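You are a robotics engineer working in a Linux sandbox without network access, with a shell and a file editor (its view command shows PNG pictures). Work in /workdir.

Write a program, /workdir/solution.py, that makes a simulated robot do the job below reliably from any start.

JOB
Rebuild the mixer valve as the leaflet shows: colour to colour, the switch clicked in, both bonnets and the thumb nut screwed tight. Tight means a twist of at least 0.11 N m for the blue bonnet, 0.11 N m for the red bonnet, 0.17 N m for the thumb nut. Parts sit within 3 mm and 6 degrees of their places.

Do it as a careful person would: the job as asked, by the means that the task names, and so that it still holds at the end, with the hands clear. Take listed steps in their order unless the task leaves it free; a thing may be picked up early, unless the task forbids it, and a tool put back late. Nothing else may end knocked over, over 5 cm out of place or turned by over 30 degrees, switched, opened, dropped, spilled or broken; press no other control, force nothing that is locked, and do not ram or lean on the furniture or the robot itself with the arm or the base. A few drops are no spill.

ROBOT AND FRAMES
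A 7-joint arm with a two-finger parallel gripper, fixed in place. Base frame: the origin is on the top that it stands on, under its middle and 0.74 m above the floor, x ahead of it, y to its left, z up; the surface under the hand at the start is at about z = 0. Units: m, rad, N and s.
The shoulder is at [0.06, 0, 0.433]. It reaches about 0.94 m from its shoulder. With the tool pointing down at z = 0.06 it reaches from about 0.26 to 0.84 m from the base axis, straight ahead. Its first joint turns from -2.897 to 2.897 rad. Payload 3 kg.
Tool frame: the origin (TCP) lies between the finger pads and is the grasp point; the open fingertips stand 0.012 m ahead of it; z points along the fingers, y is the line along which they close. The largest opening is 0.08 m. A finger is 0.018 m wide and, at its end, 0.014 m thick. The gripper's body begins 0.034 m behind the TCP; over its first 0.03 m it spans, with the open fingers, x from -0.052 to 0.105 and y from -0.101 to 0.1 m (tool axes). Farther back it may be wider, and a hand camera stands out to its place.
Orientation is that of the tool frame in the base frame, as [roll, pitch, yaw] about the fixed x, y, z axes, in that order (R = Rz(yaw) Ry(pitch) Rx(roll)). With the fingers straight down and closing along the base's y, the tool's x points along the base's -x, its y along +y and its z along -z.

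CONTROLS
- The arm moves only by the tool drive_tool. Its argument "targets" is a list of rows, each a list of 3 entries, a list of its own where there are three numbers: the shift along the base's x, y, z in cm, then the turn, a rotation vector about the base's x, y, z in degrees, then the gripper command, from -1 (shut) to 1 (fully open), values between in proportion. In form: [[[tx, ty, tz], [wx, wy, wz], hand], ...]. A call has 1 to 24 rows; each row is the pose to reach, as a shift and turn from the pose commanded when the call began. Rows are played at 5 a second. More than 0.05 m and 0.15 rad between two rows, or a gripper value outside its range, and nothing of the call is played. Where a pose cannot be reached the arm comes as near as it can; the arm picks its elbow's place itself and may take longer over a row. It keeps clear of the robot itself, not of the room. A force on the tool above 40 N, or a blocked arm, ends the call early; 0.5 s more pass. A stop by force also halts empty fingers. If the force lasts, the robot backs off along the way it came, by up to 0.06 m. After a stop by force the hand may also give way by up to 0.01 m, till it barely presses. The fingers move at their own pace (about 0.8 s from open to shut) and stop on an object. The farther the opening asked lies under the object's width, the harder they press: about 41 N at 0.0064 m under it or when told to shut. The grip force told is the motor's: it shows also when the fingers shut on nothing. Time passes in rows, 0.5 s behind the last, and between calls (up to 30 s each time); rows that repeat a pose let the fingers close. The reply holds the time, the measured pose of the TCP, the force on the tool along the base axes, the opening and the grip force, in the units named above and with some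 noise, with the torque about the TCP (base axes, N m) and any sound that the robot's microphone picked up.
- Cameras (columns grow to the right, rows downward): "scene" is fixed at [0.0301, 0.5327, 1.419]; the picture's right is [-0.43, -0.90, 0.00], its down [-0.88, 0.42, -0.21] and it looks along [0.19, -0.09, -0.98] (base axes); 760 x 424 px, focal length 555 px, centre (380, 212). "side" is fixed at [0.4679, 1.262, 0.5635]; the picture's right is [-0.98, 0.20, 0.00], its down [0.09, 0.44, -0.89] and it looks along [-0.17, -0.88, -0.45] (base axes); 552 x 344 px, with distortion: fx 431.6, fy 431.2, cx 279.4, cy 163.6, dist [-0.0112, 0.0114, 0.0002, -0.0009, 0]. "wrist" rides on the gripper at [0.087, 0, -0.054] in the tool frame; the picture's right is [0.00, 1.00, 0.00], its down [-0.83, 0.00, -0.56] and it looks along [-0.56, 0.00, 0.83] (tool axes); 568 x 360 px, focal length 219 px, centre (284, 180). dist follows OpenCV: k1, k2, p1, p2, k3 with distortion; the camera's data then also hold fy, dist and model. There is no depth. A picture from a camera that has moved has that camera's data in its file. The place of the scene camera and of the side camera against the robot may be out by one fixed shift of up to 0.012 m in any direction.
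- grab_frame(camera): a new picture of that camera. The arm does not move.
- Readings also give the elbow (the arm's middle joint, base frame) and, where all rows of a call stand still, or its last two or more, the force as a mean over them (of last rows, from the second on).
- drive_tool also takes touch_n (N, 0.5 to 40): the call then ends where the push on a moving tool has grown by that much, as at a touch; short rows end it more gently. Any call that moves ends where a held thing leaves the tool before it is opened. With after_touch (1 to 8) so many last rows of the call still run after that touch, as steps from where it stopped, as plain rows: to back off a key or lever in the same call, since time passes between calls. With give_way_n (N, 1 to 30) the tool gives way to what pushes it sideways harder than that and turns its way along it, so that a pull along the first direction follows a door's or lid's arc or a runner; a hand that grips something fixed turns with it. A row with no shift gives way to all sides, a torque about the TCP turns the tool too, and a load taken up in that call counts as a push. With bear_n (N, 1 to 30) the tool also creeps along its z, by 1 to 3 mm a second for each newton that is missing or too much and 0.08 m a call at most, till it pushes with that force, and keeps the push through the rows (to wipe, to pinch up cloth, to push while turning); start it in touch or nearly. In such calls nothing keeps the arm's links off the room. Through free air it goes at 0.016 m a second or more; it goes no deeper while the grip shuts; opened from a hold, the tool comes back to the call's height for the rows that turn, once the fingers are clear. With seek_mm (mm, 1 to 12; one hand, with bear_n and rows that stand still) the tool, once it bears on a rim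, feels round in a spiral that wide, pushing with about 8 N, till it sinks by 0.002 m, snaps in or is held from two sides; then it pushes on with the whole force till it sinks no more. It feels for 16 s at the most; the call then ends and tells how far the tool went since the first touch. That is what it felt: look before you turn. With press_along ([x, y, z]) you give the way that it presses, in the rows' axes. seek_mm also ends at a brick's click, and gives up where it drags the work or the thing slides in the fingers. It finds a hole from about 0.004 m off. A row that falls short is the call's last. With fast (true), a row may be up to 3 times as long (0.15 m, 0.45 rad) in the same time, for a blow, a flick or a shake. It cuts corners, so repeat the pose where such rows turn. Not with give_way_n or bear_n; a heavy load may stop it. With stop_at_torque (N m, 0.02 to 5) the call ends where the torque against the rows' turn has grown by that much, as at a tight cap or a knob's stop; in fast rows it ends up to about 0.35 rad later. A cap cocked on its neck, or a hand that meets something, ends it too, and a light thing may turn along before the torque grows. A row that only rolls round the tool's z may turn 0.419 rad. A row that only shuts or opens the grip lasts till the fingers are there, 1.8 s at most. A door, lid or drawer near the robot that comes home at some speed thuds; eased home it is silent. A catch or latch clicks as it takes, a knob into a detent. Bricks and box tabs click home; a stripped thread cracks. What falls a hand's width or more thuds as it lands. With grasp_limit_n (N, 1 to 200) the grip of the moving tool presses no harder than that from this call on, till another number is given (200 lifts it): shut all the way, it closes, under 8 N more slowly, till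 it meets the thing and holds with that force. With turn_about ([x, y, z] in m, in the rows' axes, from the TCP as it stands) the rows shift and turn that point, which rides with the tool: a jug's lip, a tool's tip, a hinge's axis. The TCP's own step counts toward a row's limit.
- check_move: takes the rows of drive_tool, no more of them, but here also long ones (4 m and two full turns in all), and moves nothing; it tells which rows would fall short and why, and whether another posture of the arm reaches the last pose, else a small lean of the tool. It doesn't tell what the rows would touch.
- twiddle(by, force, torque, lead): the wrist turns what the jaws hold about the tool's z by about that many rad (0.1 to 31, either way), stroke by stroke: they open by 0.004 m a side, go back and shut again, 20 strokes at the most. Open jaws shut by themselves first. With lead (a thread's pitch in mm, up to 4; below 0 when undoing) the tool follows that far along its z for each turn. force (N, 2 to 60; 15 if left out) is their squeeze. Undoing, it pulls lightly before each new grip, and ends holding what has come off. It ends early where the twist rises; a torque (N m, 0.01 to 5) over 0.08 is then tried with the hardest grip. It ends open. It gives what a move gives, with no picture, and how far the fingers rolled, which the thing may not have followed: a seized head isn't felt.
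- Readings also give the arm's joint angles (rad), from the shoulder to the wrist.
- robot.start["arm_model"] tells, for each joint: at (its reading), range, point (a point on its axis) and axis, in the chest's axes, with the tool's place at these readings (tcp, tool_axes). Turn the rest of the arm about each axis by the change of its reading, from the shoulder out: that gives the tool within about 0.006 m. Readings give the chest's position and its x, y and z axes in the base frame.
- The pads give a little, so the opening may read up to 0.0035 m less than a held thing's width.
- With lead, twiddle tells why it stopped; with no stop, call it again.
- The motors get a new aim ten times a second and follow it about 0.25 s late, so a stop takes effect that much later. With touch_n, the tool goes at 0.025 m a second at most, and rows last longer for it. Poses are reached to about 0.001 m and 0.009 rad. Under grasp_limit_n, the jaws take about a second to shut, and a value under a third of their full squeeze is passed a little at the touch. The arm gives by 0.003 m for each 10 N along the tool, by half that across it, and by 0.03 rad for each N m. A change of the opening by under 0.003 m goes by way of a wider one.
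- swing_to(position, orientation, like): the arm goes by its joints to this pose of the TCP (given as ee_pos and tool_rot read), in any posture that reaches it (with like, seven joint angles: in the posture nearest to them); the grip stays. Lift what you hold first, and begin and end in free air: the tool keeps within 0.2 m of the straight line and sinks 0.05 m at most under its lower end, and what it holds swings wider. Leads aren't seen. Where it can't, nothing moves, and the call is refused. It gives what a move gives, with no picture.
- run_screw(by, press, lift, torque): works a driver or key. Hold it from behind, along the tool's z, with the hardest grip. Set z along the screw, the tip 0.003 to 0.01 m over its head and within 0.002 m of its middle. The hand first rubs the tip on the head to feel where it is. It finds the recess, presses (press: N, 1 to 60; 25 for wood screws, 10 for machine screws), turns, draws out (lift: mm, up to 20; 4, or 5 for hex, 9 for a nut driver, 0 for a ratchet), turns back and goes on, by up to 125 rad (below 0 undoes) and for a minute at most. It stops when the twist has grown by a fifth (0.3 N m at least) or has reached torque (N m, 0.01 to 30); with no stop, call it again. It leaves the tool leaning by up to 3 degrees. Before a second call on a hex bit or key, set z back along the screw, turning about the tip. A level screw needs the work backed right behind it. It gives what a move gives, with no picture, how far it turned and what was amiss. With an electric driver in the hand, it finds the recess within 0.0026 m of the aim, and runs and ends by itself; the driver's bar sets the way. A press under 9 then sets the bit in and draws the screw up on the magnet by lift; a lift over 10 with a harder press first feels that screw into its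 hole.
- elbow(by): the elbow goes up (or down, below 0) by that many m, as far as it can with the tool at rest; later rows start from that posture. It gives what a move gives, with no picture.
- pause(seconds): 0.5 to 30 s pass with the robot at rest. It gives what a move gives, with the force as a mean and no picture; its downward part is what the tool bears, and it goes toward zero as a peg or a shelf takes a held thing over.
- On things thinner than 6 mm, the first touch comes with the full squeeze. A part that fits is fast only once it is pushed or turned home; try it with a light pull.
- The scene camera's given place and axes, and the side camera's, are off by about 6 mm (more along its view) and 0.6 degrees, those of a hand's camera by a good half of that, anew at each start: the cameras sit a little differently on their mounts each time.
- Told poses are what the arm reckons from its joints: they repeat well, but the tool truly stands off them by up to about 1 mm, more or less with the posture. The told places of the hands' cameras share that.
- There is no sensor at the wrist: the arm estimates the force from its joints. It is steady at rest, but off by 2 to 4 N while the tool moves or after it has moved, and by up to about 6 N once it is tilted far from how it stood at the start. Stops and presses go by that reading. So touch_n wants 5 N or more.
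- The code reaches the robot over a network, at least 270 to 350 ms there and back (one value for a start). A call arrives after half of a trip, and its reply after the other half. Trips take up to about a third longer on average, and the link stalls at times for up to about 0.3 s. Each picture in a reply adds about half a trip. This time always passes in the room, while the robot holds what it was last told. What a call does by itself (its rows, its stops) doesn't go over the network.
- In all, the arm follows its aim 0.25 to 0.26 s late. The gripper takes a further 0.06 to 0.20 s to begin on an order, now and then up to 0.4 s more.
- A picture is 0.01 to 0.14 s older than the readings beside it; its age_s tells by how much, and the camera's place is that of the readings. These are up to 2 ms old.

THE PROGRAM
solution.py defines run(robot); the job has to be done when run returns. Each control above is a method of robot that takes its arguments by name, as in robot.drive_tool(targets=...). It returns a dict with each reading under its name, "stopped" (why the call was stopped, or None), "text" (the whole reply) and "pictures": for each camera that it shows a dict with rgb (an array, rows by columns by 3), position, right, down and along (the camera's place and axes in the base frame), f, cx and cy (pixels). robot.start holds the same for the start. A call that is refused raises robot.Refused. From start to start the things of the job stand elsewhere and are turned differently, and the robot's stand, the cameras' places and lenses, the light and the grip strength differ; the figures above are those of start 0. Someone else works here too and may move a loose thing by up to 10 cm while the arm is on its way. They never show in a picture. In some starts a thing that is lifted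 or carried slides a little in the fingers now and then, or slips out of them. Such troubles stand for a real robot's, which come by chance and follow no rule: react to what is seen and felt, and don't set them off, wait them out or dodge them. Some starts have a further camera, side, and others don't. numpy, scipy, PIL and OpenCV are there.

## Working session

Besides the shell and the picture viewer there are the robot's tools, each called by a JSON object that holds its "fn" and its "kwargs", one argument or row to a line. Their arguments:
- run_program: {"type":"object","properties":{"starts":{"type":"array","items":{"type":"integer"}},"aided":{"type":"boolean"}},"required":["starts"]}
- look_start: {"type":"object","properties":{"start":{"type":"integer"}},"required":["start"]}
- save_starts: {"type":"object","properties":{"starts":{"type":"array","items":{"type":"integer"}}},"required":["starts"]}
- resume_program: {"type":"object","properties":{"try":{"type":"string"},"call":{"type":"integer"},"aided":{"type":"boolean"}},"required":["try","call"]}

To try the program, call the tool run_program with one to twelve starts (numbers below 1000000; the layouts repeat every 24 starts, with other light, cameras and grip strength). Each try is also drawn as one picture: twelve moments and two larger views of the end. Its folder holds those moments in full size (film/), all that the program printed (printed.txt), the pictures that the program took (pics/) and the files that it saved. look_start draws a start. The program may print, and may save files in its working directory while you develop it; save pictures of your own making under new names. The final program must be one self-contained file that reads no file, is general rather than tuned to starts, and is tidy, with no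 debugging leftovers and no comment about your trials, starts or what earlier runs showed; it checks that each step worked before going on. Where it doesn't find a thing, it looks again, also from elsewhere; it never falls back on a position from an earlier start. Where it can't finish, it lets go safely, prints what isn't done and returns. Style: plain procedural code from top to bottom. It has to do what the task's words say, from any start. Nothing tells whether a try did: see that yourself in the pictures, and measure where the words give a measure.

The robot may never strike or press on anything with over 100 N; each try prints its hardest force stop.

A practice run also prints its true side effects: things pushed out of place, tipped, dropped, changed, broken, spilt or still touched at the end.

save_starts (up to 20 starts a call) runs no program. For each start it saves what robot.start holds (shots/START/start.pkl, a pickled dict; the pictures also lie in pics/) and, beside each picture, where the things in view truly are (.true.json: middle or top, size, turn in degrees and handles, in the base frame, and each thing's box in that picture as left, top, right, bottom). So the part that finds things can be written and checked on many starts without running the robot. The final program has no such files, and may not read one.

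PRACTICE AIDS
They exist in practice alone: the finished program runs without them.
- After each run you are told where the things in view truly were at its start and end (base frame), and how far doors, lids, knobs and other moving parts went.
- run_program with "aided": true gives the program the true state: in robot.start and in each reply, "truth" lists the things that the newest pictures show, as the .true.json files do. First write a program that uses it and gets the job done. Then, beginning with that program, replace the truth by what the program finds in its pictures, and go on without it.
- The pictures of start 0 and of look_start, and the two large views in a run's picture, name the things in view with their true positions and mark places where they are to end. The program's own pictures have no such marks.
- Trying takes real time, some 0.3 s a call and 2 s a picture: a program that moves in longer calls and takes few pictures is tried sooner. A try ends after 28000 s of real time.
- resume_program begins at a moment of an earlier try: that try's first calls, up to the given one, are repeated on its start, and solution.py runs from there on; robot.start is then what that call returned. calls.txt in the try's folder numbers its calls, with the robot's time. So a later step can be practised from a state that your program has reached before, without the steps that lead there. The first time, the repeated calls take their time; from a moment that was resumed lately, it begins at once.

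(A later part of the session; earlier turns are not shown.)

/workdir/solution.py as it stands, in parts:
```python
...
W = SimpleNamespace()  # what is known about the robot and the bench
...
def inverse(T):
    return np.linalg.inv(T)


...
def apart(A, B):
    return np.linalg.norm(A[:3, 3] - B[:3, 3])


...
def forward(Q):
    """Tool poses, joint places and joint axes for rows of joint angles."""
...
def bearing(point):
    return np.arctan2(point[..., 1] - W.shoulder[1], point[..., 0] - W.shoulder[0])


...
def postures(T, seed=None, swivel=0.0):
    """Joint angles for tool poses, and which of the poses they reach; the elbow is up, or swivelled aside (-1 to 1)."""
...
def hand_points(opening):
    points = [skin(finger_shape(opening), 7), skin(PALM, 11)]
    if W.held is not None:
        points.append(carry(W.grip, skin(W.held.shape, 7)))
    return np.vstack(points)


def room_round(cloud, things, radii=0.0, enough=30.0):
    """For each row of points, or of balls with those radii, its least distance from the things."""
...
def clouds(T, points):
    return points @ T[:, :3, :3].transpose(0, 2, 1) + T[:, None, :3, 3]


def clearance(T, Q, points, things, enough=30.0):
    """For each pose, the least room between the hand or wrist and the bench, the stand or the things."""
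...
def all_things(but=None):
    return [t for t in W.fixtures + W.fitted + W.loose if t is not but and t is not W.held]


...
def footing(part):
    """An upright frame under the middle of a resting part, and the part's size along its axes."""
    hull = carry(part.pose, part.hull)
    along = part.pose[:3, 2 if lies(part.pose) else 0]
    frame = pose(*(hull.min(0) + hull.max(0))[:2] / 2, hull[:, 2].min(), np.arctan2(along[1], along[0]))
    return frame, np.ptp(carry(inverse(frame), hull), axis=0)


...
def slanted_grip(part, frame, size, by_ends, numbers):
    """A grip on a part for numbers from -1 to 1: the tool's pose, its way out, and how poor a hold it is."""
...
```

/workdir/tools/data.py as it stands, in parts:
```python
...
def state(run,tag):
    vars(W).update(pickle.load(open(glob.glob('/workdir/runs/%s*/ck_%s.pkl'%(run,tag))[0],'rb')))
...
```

```bash
cd /workdir && cat src/7_take.py src/8_fit.py src/9_run.py dev/final.py dev/b1.py tools/build.sh
```

```text
# ---------------------------------------------------------------- taking and putting down

def without(things, thing):
    return [other for other in things if other is not thing]


def still_there(part, view):
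    """Fit a loose part anew near where it was last seen; False if the picture doesn't show it there."""
    _, T = search([view], part.shape, [part.pose], disc_of_shifts(5, 1), all_things(but=part))
    T, match = settle([view], part.shape, T, rise=0.1)
    unlike = doubt([view], part.name, T)
    dev("  there", part.name, (T - part.pose)[:3, 3].round(2), "match %.2f doubt %.1f" % (match, unlike))
    if unlike > 3 * SURE:
        return False
    part.pose = T
    return True


def squared(part, grip):
    """A part's pose in the tool's frame after the flat pads have shut on it."""
    closing = grip[1, :3]
    keep = (1, 1, 0) if is_round(part.shape) and abs(closing[2]) < 0.7 else np.abs(closing) == np.abs(closing).max()
    grip = motion(np.r_[0, 0, 0, np.cross(grip[:3, :3] @ unit(closing * keep), [0, 1, 0])]) @ grip
    return pose(0, -carry(grip, [0, 0, height_of(part.shape) / 2])[1]) @ grip


def measure_in_hand(view, spread):
    """Fit the held part's pose in the fingers, within the spread of shifts along the tool's axes."""
    def place(x, view):
        return view.tool @ nudge(x, range(3)) @ W.grip

    x, match = fit([view], W.held.shape, place, spread, all_things(), (2.5, 1.5, 1, 1), 0.7)
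    W.grip = nudge(x, range(3)) @ W.grip
    dev("  in hand", x, "match %.2f" % match, "foot", W.grip[:3, 3], "axis", W.grip[:2, 2] * 100)


def lose(part, why):
    W.loose = without(W.loose, part)
    W.lost.append(part)
    raise Trouble(f"the {part.name} {why}")


def approach(plans):
    """Go over a part by the first of the plans that is unlike those that failed, and give that plan."""
    def failures(plan):
        return sum(apart(plan.pose, T) < 10 and np.linalg.norm(turn_between(plan.pose, T)) < 0.4 for T in W.failed)

    for _ in range(4):
        plan = min(plans, key=failures)
        W.failed.append(plan.pose)
        set_fingers(plan.opening)
        try:
            travel(shifted(plan.pose, plan.way * HOVER), plan.joints)
            return plan
        except NoWay as refusal:
            last = refusal
    raise last


def take(part, plans):
    """Shut the fingers on a loose part."""
    plan = approach(plans)
    grip, above = inverse(part.pose) @ plan.pose, look()
    if not still_there(part, above):
        lose(part, "is no longer where it was")
    goal, W.way_out = part.pose @ grip, plan.way * HOVER
    if move(shifted(goal, plan.way * 25), 15, touch_n=12) or move(goal, 5, touch_n=10):
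        lose(part, "is not free for the fingers")
    part.pose, match = settle([above, look()], part.shape, part.pose, (1.5, 1, 1), 0.15)
    dev("  between", (inverse(W.tool) @ part.pose @ grip)[:3, 3].round(2), "z %.2f match %.2f" % (part.pose[2, 3], match))
    set_fingers(0)
    dev("  shut", W.width, W.reply["grip_force"], W.force)
    if not (plan.width - 4 if stands(part.pose) else 3) < W.width < plan.width + 2:
        set_fingers(plan.opening)
        lose(part, "was not between the fingers")
    view = look()
    W.held, W.grip, W.rest = part, squared(part, inverse(view.tool) @ part.pose), plan.rest
    W.taken_at = W.reply["time_s"]  # DEV
    W.loose = without(W.loose, part)
    W.failed.pop()
    measure_in_hand(view, (0.7, 1, 0.1))


def let_go(room=3.0):
    part, W.held = W.held, None
    part.pose = W.tool @ W.grip
    set_fingers(W.width + 1 + 2 * room)
    return part


def free_spots(blocked):
    """Places on the open bench within easy reach and well away from a blocked part, the best first."""
    spots = W.bench[(span(W.bench) > 370) & (span(W.bench) < 680)]
    room = np.minimum(room_round(spots[:, None] + UP * 10, W.loose, enough=60.0) + 45,
                      room_round(spots[:, None] + UP * [[30], [60], [90]], W.stand + W.fixtures, enough=105.0))
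    room += room_round(spots[:, None], [blocked] if blocked else [], enough=150.0)
    return spots[np.argsort(np.linalg.norm(spots - W.tool[:3, 3], axis=1) / 25 - room)]


def landing_pose():
    """The tool's pose that rests the held part over the origin, short by the few degrees that the hand can't lean."""
    level = W.rest @ inverse(W.grip)
    for short in np.arange(0, 0.21, 0.03):
        T = motion([0, 0, 0, *level[:3, 1] * -np.sign(level[2, 0]) * short]) @ level
        T = shifted(T, -UP * carry(T @ W.grip, W.held.hull)[:, 2].min())
        if carry(T, skin(PALM, 1e4))[:, 2].min() > 3:
            break
    return T


def plan_putting_down(blocked):
    """Where and how to put the held part down so that it can be taken up well: the hand's plan and the part's pose."""
    part, landing = W.held, landing_pose()
    for spot in free_spots(blocked)[:120:4]:
        places = np.array([pose(*spot[:2], 0.0, yaw) for yaw in np.arange(16) * np.pi / 8])
        poses = places @ landing
        for plan in rate_poses(poses, unit(3 * UP - poses[:, :3, 2]), hand_points(W.width + 12), all_things())[:5]:
            W.held, part.pose = None, places[plan.index] @ W.rest
            good = plan.room > 3 and useful_grasps(part)
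            W.held = part
            if good:
                return plan, part.pose
    raise Trouble(f"there is no free spot for the {part.name}")


def put_down(blocked=None):
    """Put the held part on a free spot of the bench, by touch."""
    plan, T = plan_putting_down(blocked)
    carry_to(shifted(plan.pose, plan.way * HOVER * 0.6), plan.joints)
    stopped = move(shifted(plan.pose, UP * 14), 15, touch_n=15) or move(shifted(plan.pose, -UP * 1.5), 2, touch_n=10)
    dev("  down", bool(stopped), (W.tool - plan.pose)[:3, 3].round(2), W.force)
    part = let_go(GAP)
    part.pose = T
    W.loose.append(part)
    move(shifted(W.tool, plan.way * HOVER), 15)


def find_again(around):
    """Look for the lost parts near a point, then farther afield; also for neighbours that they may have knocked."""
    for half, distance, times, limit in ((120, 200, 3, SURE / 2), (250, 230, 2, SURE), (600, 260, 2, SURE), (220, 180, 3, 1.7 * SURE)):
        views = survey(bench_cells(around, half, half, 25), times, (distance,), 16)
        knocked = [part for part in W.loose if len(shown := best_views(views, part.pose[:3, 3])) > 1
                   and doubt(shown, part.name, part.pose) > 2 * SURE]
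        W.loose = [part for part in W.loose if not any(part is other for other in knocked)]
        W.lost, count = W.lost + knocked, len(W.loose)
        blank_out(views, [W.valve] + W.fitted + W.loose)
        missing = find_parts(views, bench_cells(around, half, half, 4), [part.name for part in W.lost], limit, fallen=True)
        dev("  found", [(p.name, p.pose[:3, 3], p.pose[:3, 2], round(p.unlike, 1)) for p in W.loose[count:]], "knocked", [p.name for p in knocked], "missing", missing, [(round(u, 1), p.name, p.pose[:3, 3].round(), p.pose[:3, 2]) for u, p in sorted(W.guesses, key=lambda g: g[0])[:4]])
        sought, W.lost = W.lost, []
        for part in reversed(sought):
            if part.name in missing:
                missing.remove(part.name)
                (W.loose if any(part is other for other in knocked) else W.lost).append(part)
        if not W.lost:
            return
    raise DeadEnd(f"the {W.lost[0].name} is not to be found")


def in_the_way(part):
    """The loose parts that keep the hand from a part, the worst first."""
    loose, W.loose = W.loose, []
    plans = any_grasps(part)
    W.loose = loose
    if not plans:
        return []
    hand = np.vstack([carry(shifted(plans[0].pose, plans[0].way * k), hand_points(plans[0].opening)) for k in (0, 20, 40)])
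    rooms = [(room_round(hand[None], [other])[0], other) for other in without(loose, part)]
    return [other for room, other in sorted(rooms, key=lambda pair: pair[0]) if room < 30]


def restage(part):
    """Stand a part up or put it in a better place, or else move a neighbour that is in the way."""
    other, plans = part, any_grasps(part)
    for neighbour in [] if plans else in_the_way(part):
        if plans := any_grasps(neighbour):
            other = neighbour
            break
    if not plans:
        raise Trouble(f"the {part.name} can't be reached")
    dev("restage", other.name, [(round(p.room, 1), round(p.ease, 1), p.joints.round(2), p.pose[:3, 2].round(2), p.rest[:3, 2]) for p in plans[:1]])
    fallen = not stands(other.pose)
    take(other, plans)
    put_down(None if other is part else part)
    if fallen:
        W.loose, W.lost = without(W.loose, other), [other]
        find_again(other.pose[:3, 3])


def fetch(name):
    """End with such a part held for fitting, after standing it up or in a better place if need be."""
    for _ in range(8):
        parts = sorted((part for part in W.loose if part.name == name), key=lambda part: abs(span(part.pose[:3, 3]) - 500))
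        if not parts:
            raise DeadEnd(f"no {name} is to be seen")
        for part in parts:
            if stands(part.pose) and (plans := upright_grasps(part)):
                return take(part, plans)
        restage(parts[0])
    raise Trouble(f"the {name} can't be taken")


# ---------------------------------------------------------------- fitting

def step_for(name, at, enter, end, rest=None, pitch=0.0, torque=0.0):
    """A part, its place on the valve, the heights of its foot as it enters, as it ends and as it is first let go,
    and its thread's pitch and the twist that makes it tight."""
    return SimpleNamespace(name=name, at=at, enter=enter, end=end, rest=end if rest is None else rest, pitch=pitch, torque=torque)


STEPS = ([step_for("switch", SWITCH_SOCKET, 7, 0)]
         + [step_for("sleeve", at, 10.6, 0) for at in NECK.values()]
         + [step_for("piston", at, 30, 0, 22) for at in NECK.values()]
         + [step_for("spring", at, 30, 18, 21) for at in NECK.values()]
         + [step_for(f"{colour} bonnet", at, 36, 3, 10, 2.0, 0.11) for colour, at in NECK.items()]
         + [step_for("core", at, 8, 0) for at in RING.values()]
         + [step_for("tube", at, 30, 8) for at in RING.values()]
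         + [step_for(f"{colour} coil", at, 46, 8) for colour, at in RING.items()]
         + [step_for("yoke", (0, 0), 44, 28), step_for("nut", (0, 0), 54, 45, 52, 1.25, 0.17), step_for("tile", TILE_SOCKET, 8, 0)])


def seats_of(step):
    """The poses in the valve's frame that a part may end in."""
    yaws = np.arange(12) * np.pi / 6 if is_round(shape_of(step.name)) else np.array([0, np.pi]) + np.pi / 2 * (step.name == "switch")
    return [pose(*step.at, step.end, yaw) for yaw in yaws]


def valve_from_here(view, more=()):
    """The valve's pose as this picture shows it, which takes out the arm's error in this posture."""
    def place(x, view=None):
        return W.valve.pose @ nudge(x, (0, 1, 2, 5))

    screens = W.fitted + list(more) + ([make_thing("held", W.held.shape, view.tool @ W.grip)] if W.held else [])
    x, match = fit([view], VALVE_MARKS + VALVE_BLOCK, place, [1, 1, 0.1, 0.3], screens, (3, 2, 1.3, 1), 1.0, VALVE_STUD)
    dev("  valve", x.round(2), "match %.2f" % match)
    return place(x)


def bring_over(step):
    """Carry the held part over its place; gives the pose in the valve's frame that it is to end in."""
    part, seats = W.held, seats_of(step)
    poses = [shifted(W.valve.pose @ seat @ inverse(W.grip), UP * (step.rest - step.end)) for seat in seats]
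    W.held = None
    plans = rate_poses(poses, [UP] * len(poses), hand_points(W.width + 7), all_things())
    W.held = part
    dev("  plans", [(p.index, round(p.room, 1), round(p.ease, 1)) for p in plans[:4]])
    if not plans:
        raise Trouble(f"the arm can't hold the {part.name} over its place")
    hover = shifted(plans[0].pose, UP * (step.enter - step.rest + 16))
    carry_to(hover, postures([hover], plans[0].joints)[0][0])
    return seats[plans[0].index]


def lower(step, seat):
    """Line the held part up by sight and let it down by touch; tells whether it went in."""
    view = look()
    measure_in_hand(view, (0.1, 0.3, 0.7))
    home = shifted(valve_from_here(view) @ seat @ inverse(W.grip), -UP * step.end)
    lowest = step.rest - 6
    if step.rest > step.end and not step.torque:  # the part is let fall into the sleeve, and the fingers stay above that
        lowest = max(lowest, step.enter + 13 - W.grip[2, 3])
    if step.name == "switch":  # a stop by force can pull it out of its catch again
        lowest = 2.5
    W.way_out = UP * HOVER
    move(shifted(home, UP * (step.enter + 4)), 6, touch_n=12)
    for feel in (True, True, False):
        stopped = move(shifted(home, UP * lowest), 1.5, touch_n=10)
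        dev("  lower", step.name, bool(stopped), W.tool[:3, :3].T @ (W.tool - home)[:3, 3] * [1, 1, -1], W.force)
        if feel and (W.tool - home)[2, 3] > max(step.rest, lowest) + 3:
            move(W.aim, rest=3, bear_n=8, seek_mm=4)
            dev("  seek", W.tool[:3, :3].T @ (W.tool - home)[:3, 3] * [1, 1, -1], W.force, W.reply["stopped"])
            home[:2, 3] = W.tool[:2, 3]
        if (W.tool - home)[2, 3] <= max(step.rest, lowest) + 3:
            return True
    move(shifted(home, UP * (step.enter + 16)), 6)
    return False


def click_in():
    """Push the switch on till its catch is heard to take."""
    start = W.aim
    for depth in np.arange(2, 12, 1.0):
        if not W.clicked:
            move(shifted(start, -UP * depth), 1, rest=1)
    dev("  click", W.clicked, (W.aim - start)[2, 3], W.force)
    if not W.clicked:
        raise Trouble("the switch did not click in")


def twist_rises(torque):
    """Turn the screwed part on with the full grip; tells whether the twist rose by that torque."""
    start, opening = W.aim, W.opening
    set_fingers(0)
    grip = W.reply["grip_force"]  # DEV
    stopped = move(start @ pose(yaw=0.6), stop_at_torque=torque)
    dev("  twist %.2f" % torque, "torque" in str(stopped), "at %.2f" % np.linalg.norm(turn_between(start, W.tool)), "grip", grip)
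    set_fingers(opening)
    move(start)
    return "torque" in str(stopped)


def screw_tight(step, axis):
    """Turn what stands between the fingers down its thread; tells whether it has been felt twice to be tight."""
    top, turned, whole = W.tool[2, 3], 0.0, (step.rest - step.end) / step.pitch * 2 * np.pi
    for turn in [2.5] + [10] * 7:
        stopped = note(W.robot.twiddle(by=turn, force=15, torque=step.torque + 0.04, lead=step.pitch))
        turned += abs(W.reply["fingers rolled"])
        set_fingers(HOLDS[kind_of(step.name)][1] + 14)
        look()
        dev("  twiddle", str(stopped)[:12], W.tool[:2, 3] - axis, "down %.2f" % (top - W.tool[2, 3]), "turned %.1f" % turned, "q7 %.2f" % W.joints[6])
        height = top - min(turned, 0.9 * whole) * step.pitch / 2 / np.pi
        move(hand_pose((*axis, height), yaw_of(W.tool) + np.clip(W.joints[6] + 0.5, -2.5, 2.5)))  # leaves the wrist room both ways
        if stopped or turned > whole:
            if ("torque" in str(stopped)) + sum(twist_rises(step.torque + more) for more in (0.14, 0.08, 0.04)) > 1:
                return True
    return False


def shows_seated(view, step, seat):
    """Whether a picture shows the step's part upright and right down in its place."""
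    shape = shape_of(step.name)
    T = valve_from_here(view, [make_thing("part", shape, W.valve.pose @ seat)]) @ seat
    x, match = fit([view], shape, lambda x, _: T @ nudge(x, range(6)), [0.5, 0.5, 2, 3, 3, 1], all_things(), (3, 2, 1.3, 1), 0.7)
    dev("  seat", step.name, x.round(2), "match %.2f" % match)
    return match > 0.45 and x[2] < 4 and np.hypot(*x[3:5]) < 15


def is_seated(step, seat):
    """Look at a part that was let go: from where the hand is, then from straight above and from the side."""
    if shows_seated(look(), step, seat):
        return True
    move(shifted(W.tool, UP * 30), 15)
    top, yaw = carry(W.valve.pose @ seat, [0, 0, 20]), yaw_of(W.tool)
    return any(shows_seated(look_from([aim(top, yaw + turn + more, 0, 175, ray) for more in (0, 0.8, -0.8, 1.6, -1.6)]), step, seat)
               for turn, ray in ((0, (0, -0.66)), (1.5, (0, -0.1))))


def fit_part(step):
    fetch(step.name)
    part, seat = W.held, bring_over(step)
    if not any(lower(step, seat) for _ in range(2)):
        raise Trouble(f"the {step.name} does not go in")
    if step.name == "switch":
        click_in()
    if step.torque:
        axis, W.held = carry(W.tool @ W.grip, [0, 0, 0])[:2], None
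        if not screw_tight(step, axis):
            raise DeadEnd(f"the {step.name} does not screw tight")
    else:
        let_go()
    part.pose = W.valve.pose @ seat
    move(shifted(W.tool, UP * 35), 12)
    if not is_seated(step, seat):
        lose(part, "did not stay in its place")
    W.fitted.append(part)
    move(shifted(W.tool, UP * 30), 15)


# ---------------------------------------------------------------- the job

def begin(robot):
    W.robot, W.mount_error, W.bias, W.opening, W.held, W.clicked = robot, np.eye(4), np.zeros(3), 80.0, None, False
    W.stand = [make_thing("plate", PLATE, np.eye(4), 2), make_thing("column", COLUMN, np.eye(4), 2)]
    W.fixtures, W.fitted, W.loose, W.lost, W.failed = [], [], [], [], []
    W.way_out = np.zeros(3)
    learn_arm(robot.start)
    note(robot.start)


def back_off():
    """Put down what the hand still holds, or else open it and lift it clear."""
    if W.held is not None:
        return put_down()
    for _ in range(2):
        set_fingers(max(W.opening, 12))
    move(shifted(W.tool, unit(2 * UP - W.tool[:3, 2]) * 50), 12, touch_n=15)


def persist(action, *arguments):
    """Try something again and again, each time after clearing up what went wrong."""
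    for attempt in range(6):
        try:
            if attempt:
                back_off()
            if W.lost:
                find_again(W.lost[0].pose[:3, 3])
            return action(*arguments)
        except (Trouble, W.robot.Refused) as trouble:
            print("Trouble:", trouble)
            dev("TROUBLE", trouble)
    raise DeadEnd("one step went wrong again and again")


def clear_round_valve():
    """Move those parts away from the valve that would be out of reach once it is built up."""
    finished = [make_thing(step.name, shape_of(step.name), W.valve.pose @ seats_of(step)[0]) for step in STEPS]
    for part in [part for part in W.loose if touches(W.valve, part.pose[:3, 3] + UP * DECK, 115)]:
        loose, W.loose, W.fitted = W.loose, [], finished
        boxed_in = not useful_grasps(part)
        W.loose, W.fitted = loose, []
        if boxed_in and part.name != "switch" and (plans := any_grasps(part)):
            dev("clear", part.name)
            take(part, plans)
            put_down()


def leave():
    """Let go of whatever is held where it can't fall, and lift the hand clear."""
    try:
        back_off()
    except (Trouble, W.robot.Refused):
        if W.held is not None:
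            move(shifted(W.tool, -UP * W.tool[2, 3]), 4, touch_n=10)
            let_go()
        move(shifted(W.tool, UP * 80), 12, touch_n=15)


def run(robot):
    begin(robot)
    try:
        persist(find_all_parts, persist(lambda: measure_valve(find_valve())))
        persist(clear_round_valve)
        for step in STEPS:
            persist(fit_part, step)
    except DeadEnd as reason:
        print("Stopped:", reason)
    leave()
    undone = [step.name for step in STEPS[len(W.fitted):]] + ["the switch's click"] * (not W.clicked)
    print("Not done: " + ", ".join(undone) if undone else "The valve is rebuilt.")
def run(robot):
    import sys,traceback; sys.path.insert(0,'/workdir/tools')
    from devlib import Rec,checkpoint,resume,truth_of,show_truth
    robot=Rec(robot); more=resume(W,robot)
    try:
        if more is None:
            begin(robot); persist(find_all_parts, persist(lambda: measure_valve(find_valve()))); checkpoint(W,'s',step=-1); more={'step':-1}
        if more['step']<0: persist(clear_round_valve)
        for k in range(max(more['step'],0),18):
            checkpoint(W,str(k),step=k); dev('== STEP',k,STEPS[k].name)
            persist(fit_part,STEPS[k]); show_truth(W,dev,STEPS[k].name)
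        leave(); dev('END',W.clicked); print('done',W.clicked)
    except DeadEnd as e:
        dev('DEAD END',e); print('dead end',e); checkpoint(W,'x',step=-2); leave()
    except Exception:
        dev(traceback.format_exc()); print(traceback.format_exc()[-300:]); checkpoint(W,'x',step=-2)
#!/bin/bash
# build.sh [extra dev file]: join the pieces into solution.py
cd /workdir; cat src/[0-9]*.py "$@" > solution.py; python3 -m py_compile solution.py
```

```bash
cd /workdir && cat tmp/t31.py tmp/t32.py tools/data.py tools/devlib.py; for s in 19 20 21 48; do echo == $s; tail -n 22 runs/026_start$s/dev.txt | cut -c1-220; done
```

```text
import sys; sys.path.insert(0,'/workdir/tools')
from data import *
import solution
solution.dev=lambda *a:None
for run in ('026_start19','026_start20','026_start21'):
    state(run,'x'); inv=inverse(W.valve.pose)
    print(run,W.held.name,'tool',W.tool[:3,3],carry(inv,W.tool[:3,3]),W.tool[:3,2],W.tool[:3,0],W.joints)
    pts=hand_points(W.width); things=all_things()
    T=forward(W.joints[None])[0]; print(' fk err',(T[0]-W.tool)[:3,3],'room',clearance(T,W.joints[None],pts,things),[(t.name,round(float(room_round(clouds(T,pts),[t])[0]),1)) for t in W.stand+things if room_round(clouds(T,pts),[t])[0]<25])
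    plan,P=plan_putting_down(None); goal=shifted(plan.pose,plan.way*HOVER*0.6); print(' goal',goal[:3,3],plan.joints,plan.room,'room at goal joints',clearance(forward(plan.joints[None])[0],plan.joints[None],pts,things))
    for up in (20,40,60,90,120):
        S_=shifted(W.tool,UP*up); q,ok=postures([S_],W.joints); print('  up',up,ok,clearance([S_],q,pts,things),q[0])
    Q=np.linspace(W.joints,plan.joints,12); T=forward(Q)[0]; print('  line',clearance(T,Q,pts,things),T[:,2,3]); Q2,ok=postures(T,Q); print(ok)
import sys; sys.path.insert(0,'/workdir/tools')
from data import *
import solution
solution.dev=lambda *a:None
state('026_start48','x'); inv=inverse(W.valve.pose)
p=min((q for q in W.loose if q.name=='tube'),key=lambda q:apart(q.pose,W.valve.pose)); print([(q.name,carry(inv,q.pose[:3,3]).round()) for q in W.loose],'shoulder',carry(inv,W.shoulder))
frame,size=footing(p); pts=hand_points(27); things=all_things(but=p)
rng=np.random.default_rng(0); rows=rng.uniform(-1,1,(20000,9)); 
G=[slanted_grip(p,frame,size,False,r) for r in rows]; T=np.array([g[0] for g in G])
room=np.concatenate([np.minimum(room_round(clouds(t,pts),things),clouds(t,pts)[...,2].min(1)+4) for t in np.split(T,20)]); k=np.argsort(-room)[:12]
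print((room>1.5).sum())
for i in k:
    best=[]
    for sw in (0,-.3,.3,-.7,.7):
        Q,ok=postures(T[i][None],swivel=sw); best.append((bool(ok[0]),round(float(clearance(T[i][None],Q,pts,things)[0]),1)))
    print(round(room[i],1),rows[i,:7].round(1),(inv@T[i])[:3,2],best,Q[0])
import sys,pickle,glob,time; sys.path[:0]=['/workdir','/workdir/tools']
import solution as S
from solution import *
np.set_printoptions(precision=2,suppress=True,linewidth=170)
NAMES={'ceramic sleeve':'sleeve','white piston':'piston','flow spring':'spring','steel core':'core','brass tube':'tube','steel yoke':'yoke','cola tile':'tile','thumb nut':'nut'}
def load(path):
    d=pickle.load(open(path,'rb'))
    class R: start=d['start']
    begin(R); W.mount_error=d['mount']; W.valve=make_thing('valve',VALVE,d['valve'])
    old=S.spot_leaflet; S.spot_leaflet=lambda v:(d['leaflet'],1); place_leaflet([]); S.spot_leaflet=old
    for v in d['cal']+d['views']: v.rgb=v.rgb.astype(np.float32); v.edges=edge_map(v.rgb,v.grain); v.unknown=np.ones_like(v.rgb[...,0])
    W.view=d['views'][-1]; W.bench_tint=bench_tint(d['cal'][0])
    T={}
    for t in d['truth']:
        for x in (t['things'] if isinstance(t,dict) else t or []):
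            T[(NAMES.get(x['name'],x['name']),tuple(np.round(np.array(x['centre'])*1000)))]=x
    d['true']=[(k[0],np.array(k[1]),np.radians(x['yaw'])) for k,x in T.items()]
    return d
def files(): return sorted(glob.glob('/workdir/runs/*/survey.pkl'),key=lambda p:int(p.split('start')[1].split('/')[0]))
def bgr(v): return np.ascontiguousarray(v.rgb[...,::-1].clip(0,255).astype(np.uint8))
def crop(v,point,half,size=300,draw=()):
    """zoomed crop about a 3d point, half width in mm; draw: (shape,T) edges"""
    c=project(v,point); depth=carry(inverse(camera_of(v)),point)[2]; k=size/2/(half*v.f/depth)
    M=np.array([[k,0,size/2-k*c[0]],[0,k,size/2-k*c[1]]])
    im=cv2.warpAffine(v.rgb[...,::-1],M,(size,size),flags=cv2.INTER_CUBIC)
    im=(255*(im.clip(0,255)/255)**0.7).astype(np.uint8).copy()
    for shape,T in draw:
        p,_=seen_edges(v,shape,T,[],1.5)
        for u in project(v,p,T): cv2.circle(im,tuple(int(round(a)) for a in M@np.r_[u,1]),1,(255,0,255),-1)
    return im
def sheet(ims,n,path='/workdir/tmp/a.png'):
    ims=list(ims)+[ims[0]*0]*(-len(ims)%n); cv2.imwrite(path,np.vstack([np.hstack(ims[i:i+n]) for i in range(0,len(ims),n)]))
def view(run,n):
    v=pickle.load(open(glob.glob('/workdir/runs/%s*/views/%03d.pkl'%(run,n))[0],'rb')); W.mount_error=v.mount
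    v.raw=v.rgb; v.rgb=cv2.GaussianBlur(v.rgb.astype(np.float32),(0,0),0.5); v.edges=edge_map(v.rgb,v.grain); v.unknown=np.ones_like(v.rgb[...,0]); return v
def state(run,tag):
    vars(W).update(pickle.load(open(glob.glob('/workdir/runs/%s*/ck_%s.pkl'%(run,tag))[0],'rb')))
def tip(v,size=300,half=32,draw=()):
    return crop(v,carry(v.tool,[0,0,18]),half,size,draw)
import sys,time,pickle,os,json
import numpy as np
from rec import Rec,slim
np.set_printoptions(precision=2,suppress=True,linewidth=200,legacy='1.25')
def checkpoint(W,tag,**more):
    d={k:v for k,v in vars(W).items() if k not in('robot','guesses','first_views')}; d['view']=slim(W.view); d['reply']={k:v for k,v in W.reply.items() if k!='pictures'}
    if tag=='s': pickle.dump([slim(v) for v in W.first_views],open('first_views.pkl','wb'))
    d['more']=more; d['n']=W.robot.n
    pickle.dump(d,open('ck_%s.pkl'%tag,'wb'))
def resume(W,robot):
    if not os.path.exists('/workdir/tmp/resume.txt'): return None
    d=pickle.load(open(open('/workdir/tmp/resume.txt').read().strip(),'rb'))
    vars(W).update(d); W.first_views=first_views(os.path.dirname(open('/workdir/tmp/resume.txt').read().strip())); W.robot=robot; robot.n=d['n']; return d['more']
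def truth_of(robot):
    t=robot.truth[-1]; return t['things'] if isinstance(t,dict) else t or []
def show_truth(W,dev,name):
    inv=np.linalg.inv(W.valve.pose)
    dev('  truth',[((inv@np.r_[np.array(t['centre'])*1000,1])[:3].round(1),t['tilt']) for t in truth_of(W.robot) if name in t['name'] and t['centre'][2]>0.08])
def first_views(folder):
    sys.path.insert(0,'/workdir'); import solution
    vs=pickle.load(open(folder+'/first_views.pkl','rb'))
    for v in vs: v.rgb=v.rgb.astype(np.float32); v.edges=solution.edge_map(v.rgb,v.grain); v.unknown=np.ones_like(v.rgb[...,0])
    return vs
== 19
[38 92]   carry None
[39 95]   carried [-246.64  131.14   23.56] [-1.61  0.07  1.    0.93 -1.78 -0.16 -0.6 ]
[39 95] TROUBLE no clear way for the arm
[39 95]   carry None
[40 98]   carried [246.83 133.01  23.36] [ 0.3   0.34  0.28 -0.08 -2.05  0.47 -3.09]
[40 98] TROUBLE no clear way for the arm
[40 98]   carry None
[41 100]   carried [246.93 133.01  23.36] [ 0.3   0.34  0.28 -0.08 -2.05  0.47 -3.09]
[41 100] TROUBLE no clear way for the arm
[41 100]   carry None
[42 103]   carried [246.93 133.01  23.36] [ 0.3   0.34  0.28 -0.08 -2.05  0.47 -3.09]
[42 103] TROUBLE no clear way for the arm
[42 103]   carry None
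[43 105]   carried [246.83 133.01  23.36] [ 0.3   0.34  0.28 -0.08 -2.05  0.47 -3.09]
[43 105] TROUBLE no clear way for the arm
[43 105]   carry None
[44 108]   carried [246.83 133.01  23.36] [ 0.3   0.34  0.28 -0.08 -2.05  0.47 -3.09]
[44 108] TROUBLE no clear way for the arm
[44 108] DEAD END one step went wrong again and again
[44 108]   carry None
[45 110]   carried [246.83 133.01  23.36] [ 0.3   0.34  0.28 -0.08 -2.05  0.47 -3.09]
[46 115]     ! None stopped in row 18: the force on the tool changed by as much 
== 20
[328 766]   carry None
[329 769]   carried [ 201.39 -261.19   17.64] [ 0.13 -0.4  -0.72  0.04  0.69  0.51 -1.55]
[329 769] TROUBLE no clear way for the arm
[329 769]   carry None
[330 771]   carried [ 201.29 -261.09   17.34] [ 0.13 -0.4  -0.72  0.04  0.69  0.51 -1.55]
[330 771] TROUBLE no clear way for the arm
[330 771]   carry None
[331 772]   carried [ 201.29 -261.09   17.34] [ 0.13 -0.4  -0.72  0.04  0.69  0.51 -1.55]
[331 772] TROUBLE no clear way for the arm
[331 772]   carry None
[332 774]   carried [ 201.29 -261.09   17.34] [ 0.13 -0.4  -0.72  0.04  0.69  0.51 -1.55]
[332 774] TROUBLE no clear way for the arm
[332 774]   carry None
[333 776]   carried [ 201.29 -261.09   17.34] [ 0.13 -0.4  -0.72  0.04  0.69  0.51 -1.55]
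[333 776] TROUBLE no clear way for the arm
[333 776]   carry None
[334 777]   carried [ 201.29 -261.09   17.34] [ 0.13 -0.4  -0.72  0.04  0.69  0.51 -1.55]
[334 777] TROUBLE no clear way for the arm
[334 777] DEAD END one step went wrong again and again
[334 777]   carry None
[335 779]   carried [ 201.29 -261.09   17.34] [ 0.13 -0.4  -0.72  0.04  0.69  0.51 -1.55]
[336 783]     ! None stopped in row 16: the force on the tool changed by as much 
== 21
[52 129]   carry None
[53 132]   carried [-262.6   284.39   22.59] [-0.61 -0.45  0.11  1.2  -0.16 -0.75  0.37]
[53 132] TROUBLE no clear way for the arm
[53 132]   carry None
[54 135]   carried [-262.5   284.49   22.39] [-0.61 -0.45  0.11  1.2  -0.16 -0.75  0.38]
[54 135] TROUBLE no clear way for the arm
[54 135]   carry None
[55 137]   carried [-262.5   284.49   22.39] [-0.61 -0.45  0.11  1.2  -0.16 -0.75  0.38]
[55 137] TROUBLE no clear way for the arm
[55 137]   carry None
[56 140]   carried [-262.5   284.49   22.39] [-0.61 -0.45  0.11  1.2  -0.16 -0.75  0.38]
[56 140] TROUBLE no clear way for the arm
[56 140]   carry None
[57 142]   carried [-262.5   284.49   22.39] [-0.61 -0.45  0.11  1.2  -0.16 -0.75  0.38]
[57 142] TROUBLE no clear way for the arm
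[57 142]   carry None
[58 145]   carried [-262.5   284.49   22.39] [-0.61 -0.45  0.11  1.2  -0.16 -0.75  0.38]
[58 145] TROUBLE no clear way for the arm
[58 145] DEAD END one step went wrong again and again
[58 145]   carry None
[59 147]   carried [-262.5   284.49   22.39] [-0.61 -0.45  0.11  1.2  -0.16 -0.75  0.38]
[60 152]     ! None stopped in row 17: the force on the tool changed by as much 
== 48
[354 827]     ! None stopped in row 21: the force on the tool changed by as much 
[354 827]   lower tube True [-0.17  0.07  8.46] [-0.3  0.2  2.8]
[357 830]   valve [-0.43 -0.58 -0.1   0.19] match 0.60
[357 830]   seat tube [ 0.36  0.39 -2.89 -5.63  3.92 -0.  ] match 0.63
[358 832]   truth [(array([18.9, -1.1, 27. ]), 0)]
[358 832] == STEP 12 tube
[358 832] restage tube [(9.7, 7.6, array([ 0.73,  0.54, -0.  ,  2.59,  0.69,  0.89, -0.02]), array([-0.77, -0.02, -0.63]), array([0., 0., 1.]))]
[361 839]   there tube [-0.57  0.51 -0.01] match 0.72 doubt 16.8
[364 844]   between [-0.71 -0.02  0.2 ] z -0.93 match 0.43
[365 846]   shut 16.299999999999997 27.6 [-0.2 -0.1  2.9]
[366 846]   in hand [-0.6   0.12 -0.01] match 0.20 foot [-22.15   0.12  20.69] axis [77.38  0.  ]
[366 846]   carry [ 81.  81.  81.  81.  81. 101. 101. 101. 111. 111. 111.  68.]
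[367 851]     ! None stopped in row 15: the held thing left the tool; the command
[367 851]   slip at [ 171.6  -147.16  -19.23] after 4.8 s
[367 851] TROUBLE the tube slipped out of the fingers
[382 874]   found [('tube', array([318.91, 309.86,  -1.28]), array([0., 0., 1.]), 7.7)] knocked [] missing [] [(7.7, 'tube', array([319., 310.,  -1.]), array([0., 0., 1.])), (16.5, 'tube', array([315., 310.,  37.]), arra
[382 874] TROUBLE the tube can't be reached
[385 904] TROUBLE the tube can't be reached
[388 931] TROUBLE the tube can't be reached
[391 956] TROUBLE the tube can't be reached
[394 977] TROUBLE the tube can't be reached
[394 977] DEAD END one step went wrong again and again
```

```bash
cd /workdir && python3 tmp/t31.py; python3 tmp/t32.py; for s in 19 20 21; do echo == $s; grep -n "carry None" -B12 runs/026_start$s/dev.txt | head -16 | cut -c1-250; done
```

```text
026_start19 red bonnet tool [ 342.32 -240.34  101.41] [  87.1  -101.21   11.48] [ 0.28 -0.18 -0.94] [ 0.7  -0.63  0.33] [-2.12  0.9   0.95  2.63 -2.24  0.56 -1.64]
 fk err [ 0.62 -0.82  0.26] room [30.] []
 goal [  95.48 -373.34   78.04] [-2.42  0.56  0.67  2.71 -0.19  0.09  1.45] 4.0 room at goal joints [22.22]
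  up 20 [False] [30.] [-2.16  0.83  1.01  2.66 -2.18  0.52 -1.65]
  up 40 [False] [30.] [-2.2   0.76  1.06  2.69 -2.11  0.48 -1.68]
  up 60 [False] [30.] [-2.24  0.68  1.13  2.71 -2.02  0.43 -1.71]
  up 90 [False] [30.] [-2.33  0.55  1.25  2.75 -1.87  0.33 -1.78]
  up 120 [False] [30.] [-2.5   0.37  1.44  2.8  -1.64  0.19 -1.93]
  line [30.   30.   30.   30.   18.67 14.   -6.12 15.12  7.62 -5.94 -7.47 22.22] [101.67  99.08  98.4   98.93 100.06 101.3  102.32 102.96 103.23 103.3  103.42 103.96]
[ True  True  True  True  True  True  True  True  True  True  True  True]
026_start20 core tool [287.4  111.12  82.06] [-212.26  -67.1    -8.31] [-0.53 -0.06 -0.85] [ 0.84  0.09 -0.53] [ 0.36  0.42  0.04  2.72  0.26  0.56 -3.11]
 fk err [0.4  0.56 0.09] room [30.] []
 goal [ 86.11 372.21  64.72] [ 0.23  0.82  0.76  2.69 -0.42  0.05 -1.56] 3.9999999999999964 room at goal joints [16.1]
  up 20 [ True] [30.] [ 0.36  0.34  0.03  2.75  0.25  0.61 -3.1 ]
  up 40 [ True] [30.] [ 0.37  0.26  0.02  2.77  0.24  0.66 -3.09]
  up 60 [ True] [30.] [ 0.38  0.18  0.01  2.79  0.22  0.72 -3.07]
  up 90 [ True] [30.] [ 0.38  0.07  0.    2.81  0.2   0.82 -3.05]
  up 120 [ True] [30.] [ 0.38 -0.04 -0.01  2.82  0.18  0.92 -3.02]
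  line [30.   30.   30.   23.81 16.26  9.14 -5.45 -7.15 -6.78 -7.35 10.47 16.1 ] [82.15 72.51 63.85 56.47 50.75 47.07 45.86 47.54 52.52 61.14 73.72 90.48]
[ True  True  True  True  True  True  True  True  True  True  True  True]
026_start21 switch tool [  85.05 -222.62   83.13] [177.01  36.93  -6.85] [ 0.02  0.3  -0.95] [-0.23 -0.93 -0.29] [-1.67  0.37  0.11  2.96 -0.15  0.12 -2.74]
 fk err [-0.03 -0.89 -0.11] room [16.17] [('leaflet', 16.2)]
 goal [ 347.55 -507.11   60.74] [-1.06  0.82  0.    1.76  0.01  0.88 -3.12] 3.9999999999999964 room at goal joints [30.]
  up 20 [False] [21.8] [-1.74  0.27  0.19  2.98 -0.13  0.19 -2.76]
  up 40 [False] [27.09] [-1.81  0.16  0.29  2.98 -0.04  0.28 -2.81]
  up 60 [False] [30.] [-1.83  0.04  0.36  2.98  0.1   0.37 -2.9 ]
  up 90 [False] [30.] [-1.81 -0.14  0.39  2.98  0.23  0.52 -2.98]
  up 120 [False] [30.] [-1.8  -0.31  0.4   2.98  0.29  0.68 -3.02]
  line [ 16.17  -2.82  -2.93  -3.69 -13.48 -14.99 -14.79  -8.9    9.26  30.    30.    30.  ] [83.03 76.56 71.5  67.86 65.61 64.73 65.21 67.01 70.1  74.44 79.98 86.67]
[ True  True  True  True  True  True  True  True  True  True  True  True]
[('tile', array([263.,  87., -90.])), ('blue coil', array([-72.,  84., -91.])), ('yoke', array([-212.,  100.,  -90.])), ('nut', array([-376., -121.,  -91.])), ('red coil', array([-195.,   15.,  -90.])), ('tube', array([ 55., -72., -91.]))] shoulder [457.36 -36.32 343.  ]
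352
14.4 [ 0.2  0.9 -1.   0.9 -0.   0.5  0.9] [-0.74  0.28 -0.6 ] [(False, -73.3), (False, -77.7), (False, -68.7), (False, -77.2), (False, -61.4)] [ 2.38  1.6  -0.69  2.65  0.25 -0.52 -1.58]
13.8 [ 0.3  0.9 -0.9 -0.3 -0.2  0.7  0.2] [-0.81 -0.1  -0.58] [(False, -38.3), (False, -41.3), (False, -37.8), (False, -41.4), (False, -52.1)] [ 1.26  1.01 -0.24  2.94  0.05 -0.52 -2.98]
12.5 [ 0.2  1.  -0.7  0.3 -0.2  0.8  0.2] [-0.82  0.09 -0.56] [(False, -62.2), (False, -67.1), (False, -55.7), (False, -59.7), (False, -59.6)] [ 2.42  1.67 -0.64  2.68  0.32 -0.52 -1.51]
12.3 [ 0.2  1.  -0.   0.1  0.6  0.9  0.5] [-0.82 -0.16 -0.55] [(False, -41.9), (False, -41.9), (False, -41.8), (False, -41.9), (False, -41.1)] [ 0.33  1.05  0.19  2.9  -0.3  -0.52 -3.59]
12.1 [ 0.1  1.  -0.9  0.2  1.   0.9  0.5] [-0.76  0.31 -0.56] [(False, -77.6), (False, -73.3), (False, -71.5), (False, -68.2), (False, -62.9)] [ 2.44  1.65 -0.68  2.63  0.3  -0.52 -1.49]
11.8 [ 0.2  1.  -0.9 -0.3  0.1  0.7 -0.5] [-0.78  0.25 -0.57] [(False, -59.6), (False, -68.8), (False, -55.3), (False, -72.0), (False, -57.3)] [ 2.45  1.67 -0.69  2.64  0.26 -0.52 -1.47]
11.6 [0.1 0.9 0.8 0.8 0.6 0.9 0.8] [-0.79  0.12 -0.6 ] [(False, -60.7), (False, -62.4), (False, -58.1), (False, -56.3), (False, -44.7)] [ 2.36  1.66 -0.66  2.71  0.27 -0.52 -1.44]
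11.2 [ 0.1  1.  -0.7 -0.3 -0.2  0.3  0.6] [-0.79  0.23 -0.58] [(False, -59.5), (False, -70.3), (False, -56.7), (False, -76.2), (False, -58.6)] [ 2.46  1.67 -0.68  2.65  0.25 -0.52 -1.38]
11.2 [ 0.2  0.9  0.7  0.1 -0.5  0.8  0.7] [-0.8  -0.06 -0.6 ] [(False, -34.0), (False, -33.8), (False, -38.3), (False, -41.4), (False, -49.1)] [ 1.58  1.11 -0.38  2.9   0.16 -0.52 -2.48]
11.1 [ 0.1  1.  -0.4 -0.6  0.3  0.4  0.5] [-0.77  0.29 -0.57] [(False, -72.7), (False, -76.7), (False, -66.3), (False, -70.8), (False, -57.6)] [ 2.45  1.67 -0.68  2.64  0.27 -0.52 -1.37]
11.1 [ 0.2  1.  -0.6 -0.8 -1.   0.3  0.7] [-0.82 -0.   -0.58] [(False, -51.2), (False, -55.7), (False, -55.7), (False, -36.5), (False, -46.6)] [ 2.14  1.5  -0.55  2.8   0.33 -0.52 -1.9 ]
10.9 [ 0.3  1.   0.3 -0.1  0.6  0.9  0.7] [-0.79 -0.21 -0.58] [(False, -25.9), (False, -26.0), (False, -25.7), (False, -26.1), (False, -25.5)] [ 0.32  1.06  0.19  2.86 -0.34 -0.52 -3.59]
== 19
1-[14 24] valve [ 332.13 -373.48   89.93] 134.91 [-3.19 -0.39  3.87 -0.16 -0.24  0.09] [-2.87  0.33  4.4   0.15 -0.29 -0.08] 0.7079991157694553
2-[30 48] survey 15 [] (7.1, 'core')
3-[30 48] clear red bonnet
4-[33 85]   there red bonnet [ 0.65  0.68 -0.01] match 0.64 doubt 1.7
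5-[36 90]   between [ 0.09  0.59 -0.22] z -0.18 match 0.66
6-[37 92]   shut 26.4 44.0 [ 0.2 -1.4  0.2]
7-[38 92]   in hand [0. 0. 0.] match 0.00 foot [-12.81   0.    37.03] axis [32.86 -0.  ]
8:[38 92]   carry None
9-[39 95]   carried [-246.64  131.14   23.56] [-1.61  0.07  1.    0.93 -1.78 -0.16 -0.6 ]
10-[39 95] TROUBLE no clear way for the arm
11:[39 95]   carry None
12-[40 98]   carried [246.83 133.01  23.36] [ 0.3   0.34  0.28 -0.08 -2.05  0.47 -3.09]
13-[40 98] TROUBLE no clear way for the arm
14:[40 98]   carry None
15-[41 100]   carried [246.93 133.01  23.36] [ 0.3   0.34  0.28 -0.08 -2.05  0.47 -3.09]
16-[41 100] TROUBLE no clear way for the arm
== 20
196-[313 743]   valve [-0.41  0.04  0.08  0.05] match 0.52
197-[315 748]     ! None stopped in row 13: the force on the tool changed by as much 
198-[315 748]   lower core True [ 0.93 -0.05 -0.41] [ 0.9 -0.4  0.4]
199-[318 751]   valve [-0.19  0.01  0.06  0.01] match 0.55
200-[318 751]   seat core [ 0.02 -0.06 -0.75  0.51  0.49 -0.  ] match 0.69
201-[319 753]   truth [(array([19.2,  0.3, 14.6]), 0)]
202-[319 753] == STEP 10 core
203-[319 753] restage core [(11.5, 8.9, array([ 0.38,  0.42,  0.03,  2.72,  0.28,  0.56, -3.12]), array([-0.53, -0.06, -0.85]), array([0., 0., 1.]))]
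204-[323 760]   there core [-1.44 -0.79 -0.  ] match 0.53 doubt 24.7
205-[326 764]   between [ 0.53 -0.63 -0.76] z 0.16 match 0.49
206-[327 766]   shut 11.1 24.9 [ 0.9  1.1 -0.3]
207-[328 766]   in hand [-0.47  0.24 -0.03] match 0.54 foot [13.23  0.24 22.49] axis [-53.06  -0.  ]
208:[328 766]   carry None
209-[329 769]   carried [ 201.39 -261.19   17.64] [ 0.13 -0.4  -0.72  0.04  0.69  0.51 -1.55]
210-[329 769] TROUBLE no clear way for the arm
211:[329 769]   carry None
== 21
5-[36 93]   between [ 0.06 -0.44  0.13] z -0.96 match 0.62
6-[37 95]   shut 29.3 33.3 [ 1.1  0.1 -0.8]
7-[38 95]   in hand [-0.21  0.    0.04] match 0.66 foot [-13.54   0.    26.67] axis [56.28  0.  ]
8-[38 95]   carry [90. 90. 90. 84. 84. 84. 84. 84. 84. 84. 84. 83. 83. 83. 82. 81. 68.]
9-[39 101]   carried [-0.42 -0.19  0.23] [ 1.04  0.45 -0.76  0.02  1.4  -0.23 -0.96]
10-[41 105]   down False [ 0.19 -0.03 -0.98] [1.8 0.6 0.7]
11-[43 108] == STEP 0 switch
12-[43 108] restage switch [(7.0, 1.1, array([-1.62,  0.37,  0.1 ,  2.96, -0.06,  0.12, -2.79]), array([ 0.02,  0.3 , -0.95]), array([0., 0., 1.]))]
13-[47 122]   there switch [ 0.03  0.07 -0.02] match 0.61 doubt 12.8
14-[50 127]   between [-0.3  -0.09  0.3 ] z -0.69 match 0.55
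15-[51 129]   shut 29.6 33.1 [-0.7 -0.6  0.9]
16-[52 129]   in hand [ 0.43 -0.66  0.02] match 0.32 foot [ 7.06 -0.67 20.69] axis [-30.14   0.09]
17:[52 129]   carry None
18-[53 132]   carried [-262.6   284.39   22.59] [-0.61 -0.45  0.11  1.2  -0.16 -0.75  0.37]
19-[53 132] TROUBLE no clear way for the arm
20:[53 132]   carry None
```

```bash
cd /workdir && grep -l "can't swing" runs/02[1-6]*/dev.txt; cat > tmp/t33.py <<'EOF'
import sys; sys.path.insert(0,'/workdir/tools')
from data import *
import solution
solution.dev=lambda *a:None
state('026_start48','x'); inv=inverse(W.valve.pose)
print(W.joint_range.T, W.joint_axes.round(2))
def post2(T,swivel,wrist,lim=1.0):
    T=np.array(T)
    aside=np.outer(np.broadcast_to(swivel,len(T)),[1.5,0,-0.8,0,0,0,0]); aside[:,4]=wrist
    Q=np.tile([0,0.5,0,2.1,0,0.6,0],(len(T),1)); Q[:,0],Q[:,1]=bearing(T[:,:3,3]),0.5+0.8*np.abs(swivel); Q+=aside
    rel=forward(Q)[0][:,:3,:3].transpose(0,2,1)@T[:,:3,:3]
    Q[:,6]=(SG*np.arctan2(rel[:,1,0]-rel[:,0,1],rel[:,0,0]+rel[:,1,1])+3.93)%(2*np.pi)-3.93
    for step in range(45):
        now, points, axes = forward(Q)
        turn = Rotation.from_matrix(T[:, :3, :3] @ now[:, :3, :3].transpose(0, 2, 1)).as_rotvec()
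        error = np.c_[(T - now)[:, :3, 3] / 200, turn]
        J = np.concatenate([np.cross(axes, now[:, None, :3, 3] - points) / 200, axes], 2)
        back = J @ np.linalg.inv(J.transpose(0, 2, 1) @ J + 4e-4 * np.eye(6))
        ease = (aside - Q) * [0, 0, 0.5, 0, 0.05, 0, 0] * (step < 35)
        change = ease + np.einsum("nij,nj->ni", back, error - np.einsum("nij,ni->nj", J, ease))
        change *= np.minimum(1, 0.4 / (np.abs(change).max(1, keepdims=True) + 1e-9))
        Q = np.clip(Q + change, *W.joint_range.T)
    return Q, (np.linalg.norm(error, axis=1) < 0.004) & (np.abs(Q[:, 2]) < lim)
SG=np.sign(W.joint_axes[6]@W.tool_zero[:3,2]); print('SG',SG)
p=min((q for q in W.loose if q.name=='tube'),key=lambda q:apart(q.pose,W.valve.pose))
frame,size=footing(p); pts=hand_points(27); things=all_things(but=p)
rng=np.random.default_rng(0); rows=rng.uniform(-1,1,(20000,9)); 
G=[slanted_grip(p,frame,size,False,r) for r in rows]; T=np.array([g[0] for g in G])
room=np.concatenate([np.minimum(room_round(clouds(t,pts),things),clouds(t,pts)[...,2].min(1)+4) for t in np.split(T,20)]); k=np.flatnonzero(room>1.5); T=T[k]; rows=rows[k]; room=room[k]
print('camera down',(rows[:,1]<0).sum(),'of',len(k))
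for sw in (0,-.3,.3,-.7,.7,-1,1):
    Q,ok=postures(T,swivel=sw); c=clearance(T,Q,pts,things); out=['old %d %d'%(ok.sum(),(ok&(c>1.5)).sum())]
    for w in (0.9*sw,1.5*np.sign(sw),2.4*np.sign(sw),-2.4*np.sign(sw)):
        Q,ok=post2(T,sw,w); c=clearance(T,Q,pts,things); out.append('w%.1f: %d %d'%(w,ok.sum(),(ok&(c>1.5)).sum()))
        if w==2.4*np.sign(sw) and ok.any(): b=np.argmax(np.where(ok,c,-99)); ex=(Q[b],c[b].round(1),rows[b,1].round(2))
    print(sw,out,ex if 'ex' in dir() else '')
EOF
python3 tmp/t33.py
```

```text
[[-2.8  -1.67 -2.8   0.52 -2.8  -0.52 -3.59]
 [ 2.8   1.67  2.8   2.98  2.8   3.06  2.02]] [[ 0.    0.    1.  ]
 [-0.2   0.98  0.  ]
 [-0.14 -0.03  0.99]
 [-0.25  0.97 -0.01]
 [ 0.71  0.17 -0.68]
 [-0.24  0.97  0.  ]
 [-0.    0.   -1.  ]]
SG 1.0
camera down 174 of 352
0 ['old 1 0', 'w0.0: 1 0', 'w0.0: 1 0', 'w0.0: 1 0', 'w-0.0: 1 0'] (array([ 2.23,  1.38, -0.49,  2.47,  0.99, -0.46, -2.18]), np.float64(-57.7), np.float64(0.94))
-0.3 ['old 0 0', 'w-0.3: 0 0', 'w-1.5: 133 112', 'w-2.4: 154 133', 'w2.4: 11 11'] (array([ 0.66,  0.72,  0.23,  2.58, -2.8 ,  1.06, -0.04]), np.float64(9.3), np.float64(0.87))
0.3 ['old 2 0', 'w0.3: 2 0', 'w1.5: 17 9', 'w2.4: 8 6', 'w-2.4: 120 99'] (array([ 1.05,  0.78, -0.23,  2.6 ,  2.79,  1.25,  0.05]), np.float64(4.6), np.float64(0.99))
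-0.7 ['old 0 0', 'w-0.6: 0 0', 'w-1.5: 129 120', 'w-2.4: 124 116', 'w2.4: 16 16'] (array([ 0.23,  0.86,  0.56,  2.59, -2.71,  1.23, -0.45]), np.float64(9.3), np.float64(0.89))
0.7 ['old 4 0', 'w0.6: 4 0', 'w1.5: 59 41', 'w2.4: 21 13', 'w-2.4: 109 85'] (array([ 1.67,  0.83, -0.58,  2.5 ,  2.78,  0.76, -2.38]), np.float64(4.1), np.float64(-0.61))
-1 ['old 46 46', 'w-0.9: 0 0', 'w-1.5: 117 113', 'w-2.4: 97 96', 'w2.4: 16 16'] (array([-0.1 ,  1.12,  0.74,  2.61, -2.8 ,  1.43, -0.8 ]), np.float64(9.3), np.float64(0.87))
1 ['old 6 2', 'w0.9: 4 0', 'w1.5: 79 35', 'w2.4: 97 62', 'w-2.4: 84 57'] (array([ 2.51,  1.46, -0.82,  2.47,  2.78,  0.66, -1.15]), np.float64(6.7), np.float64(-0.61))
```

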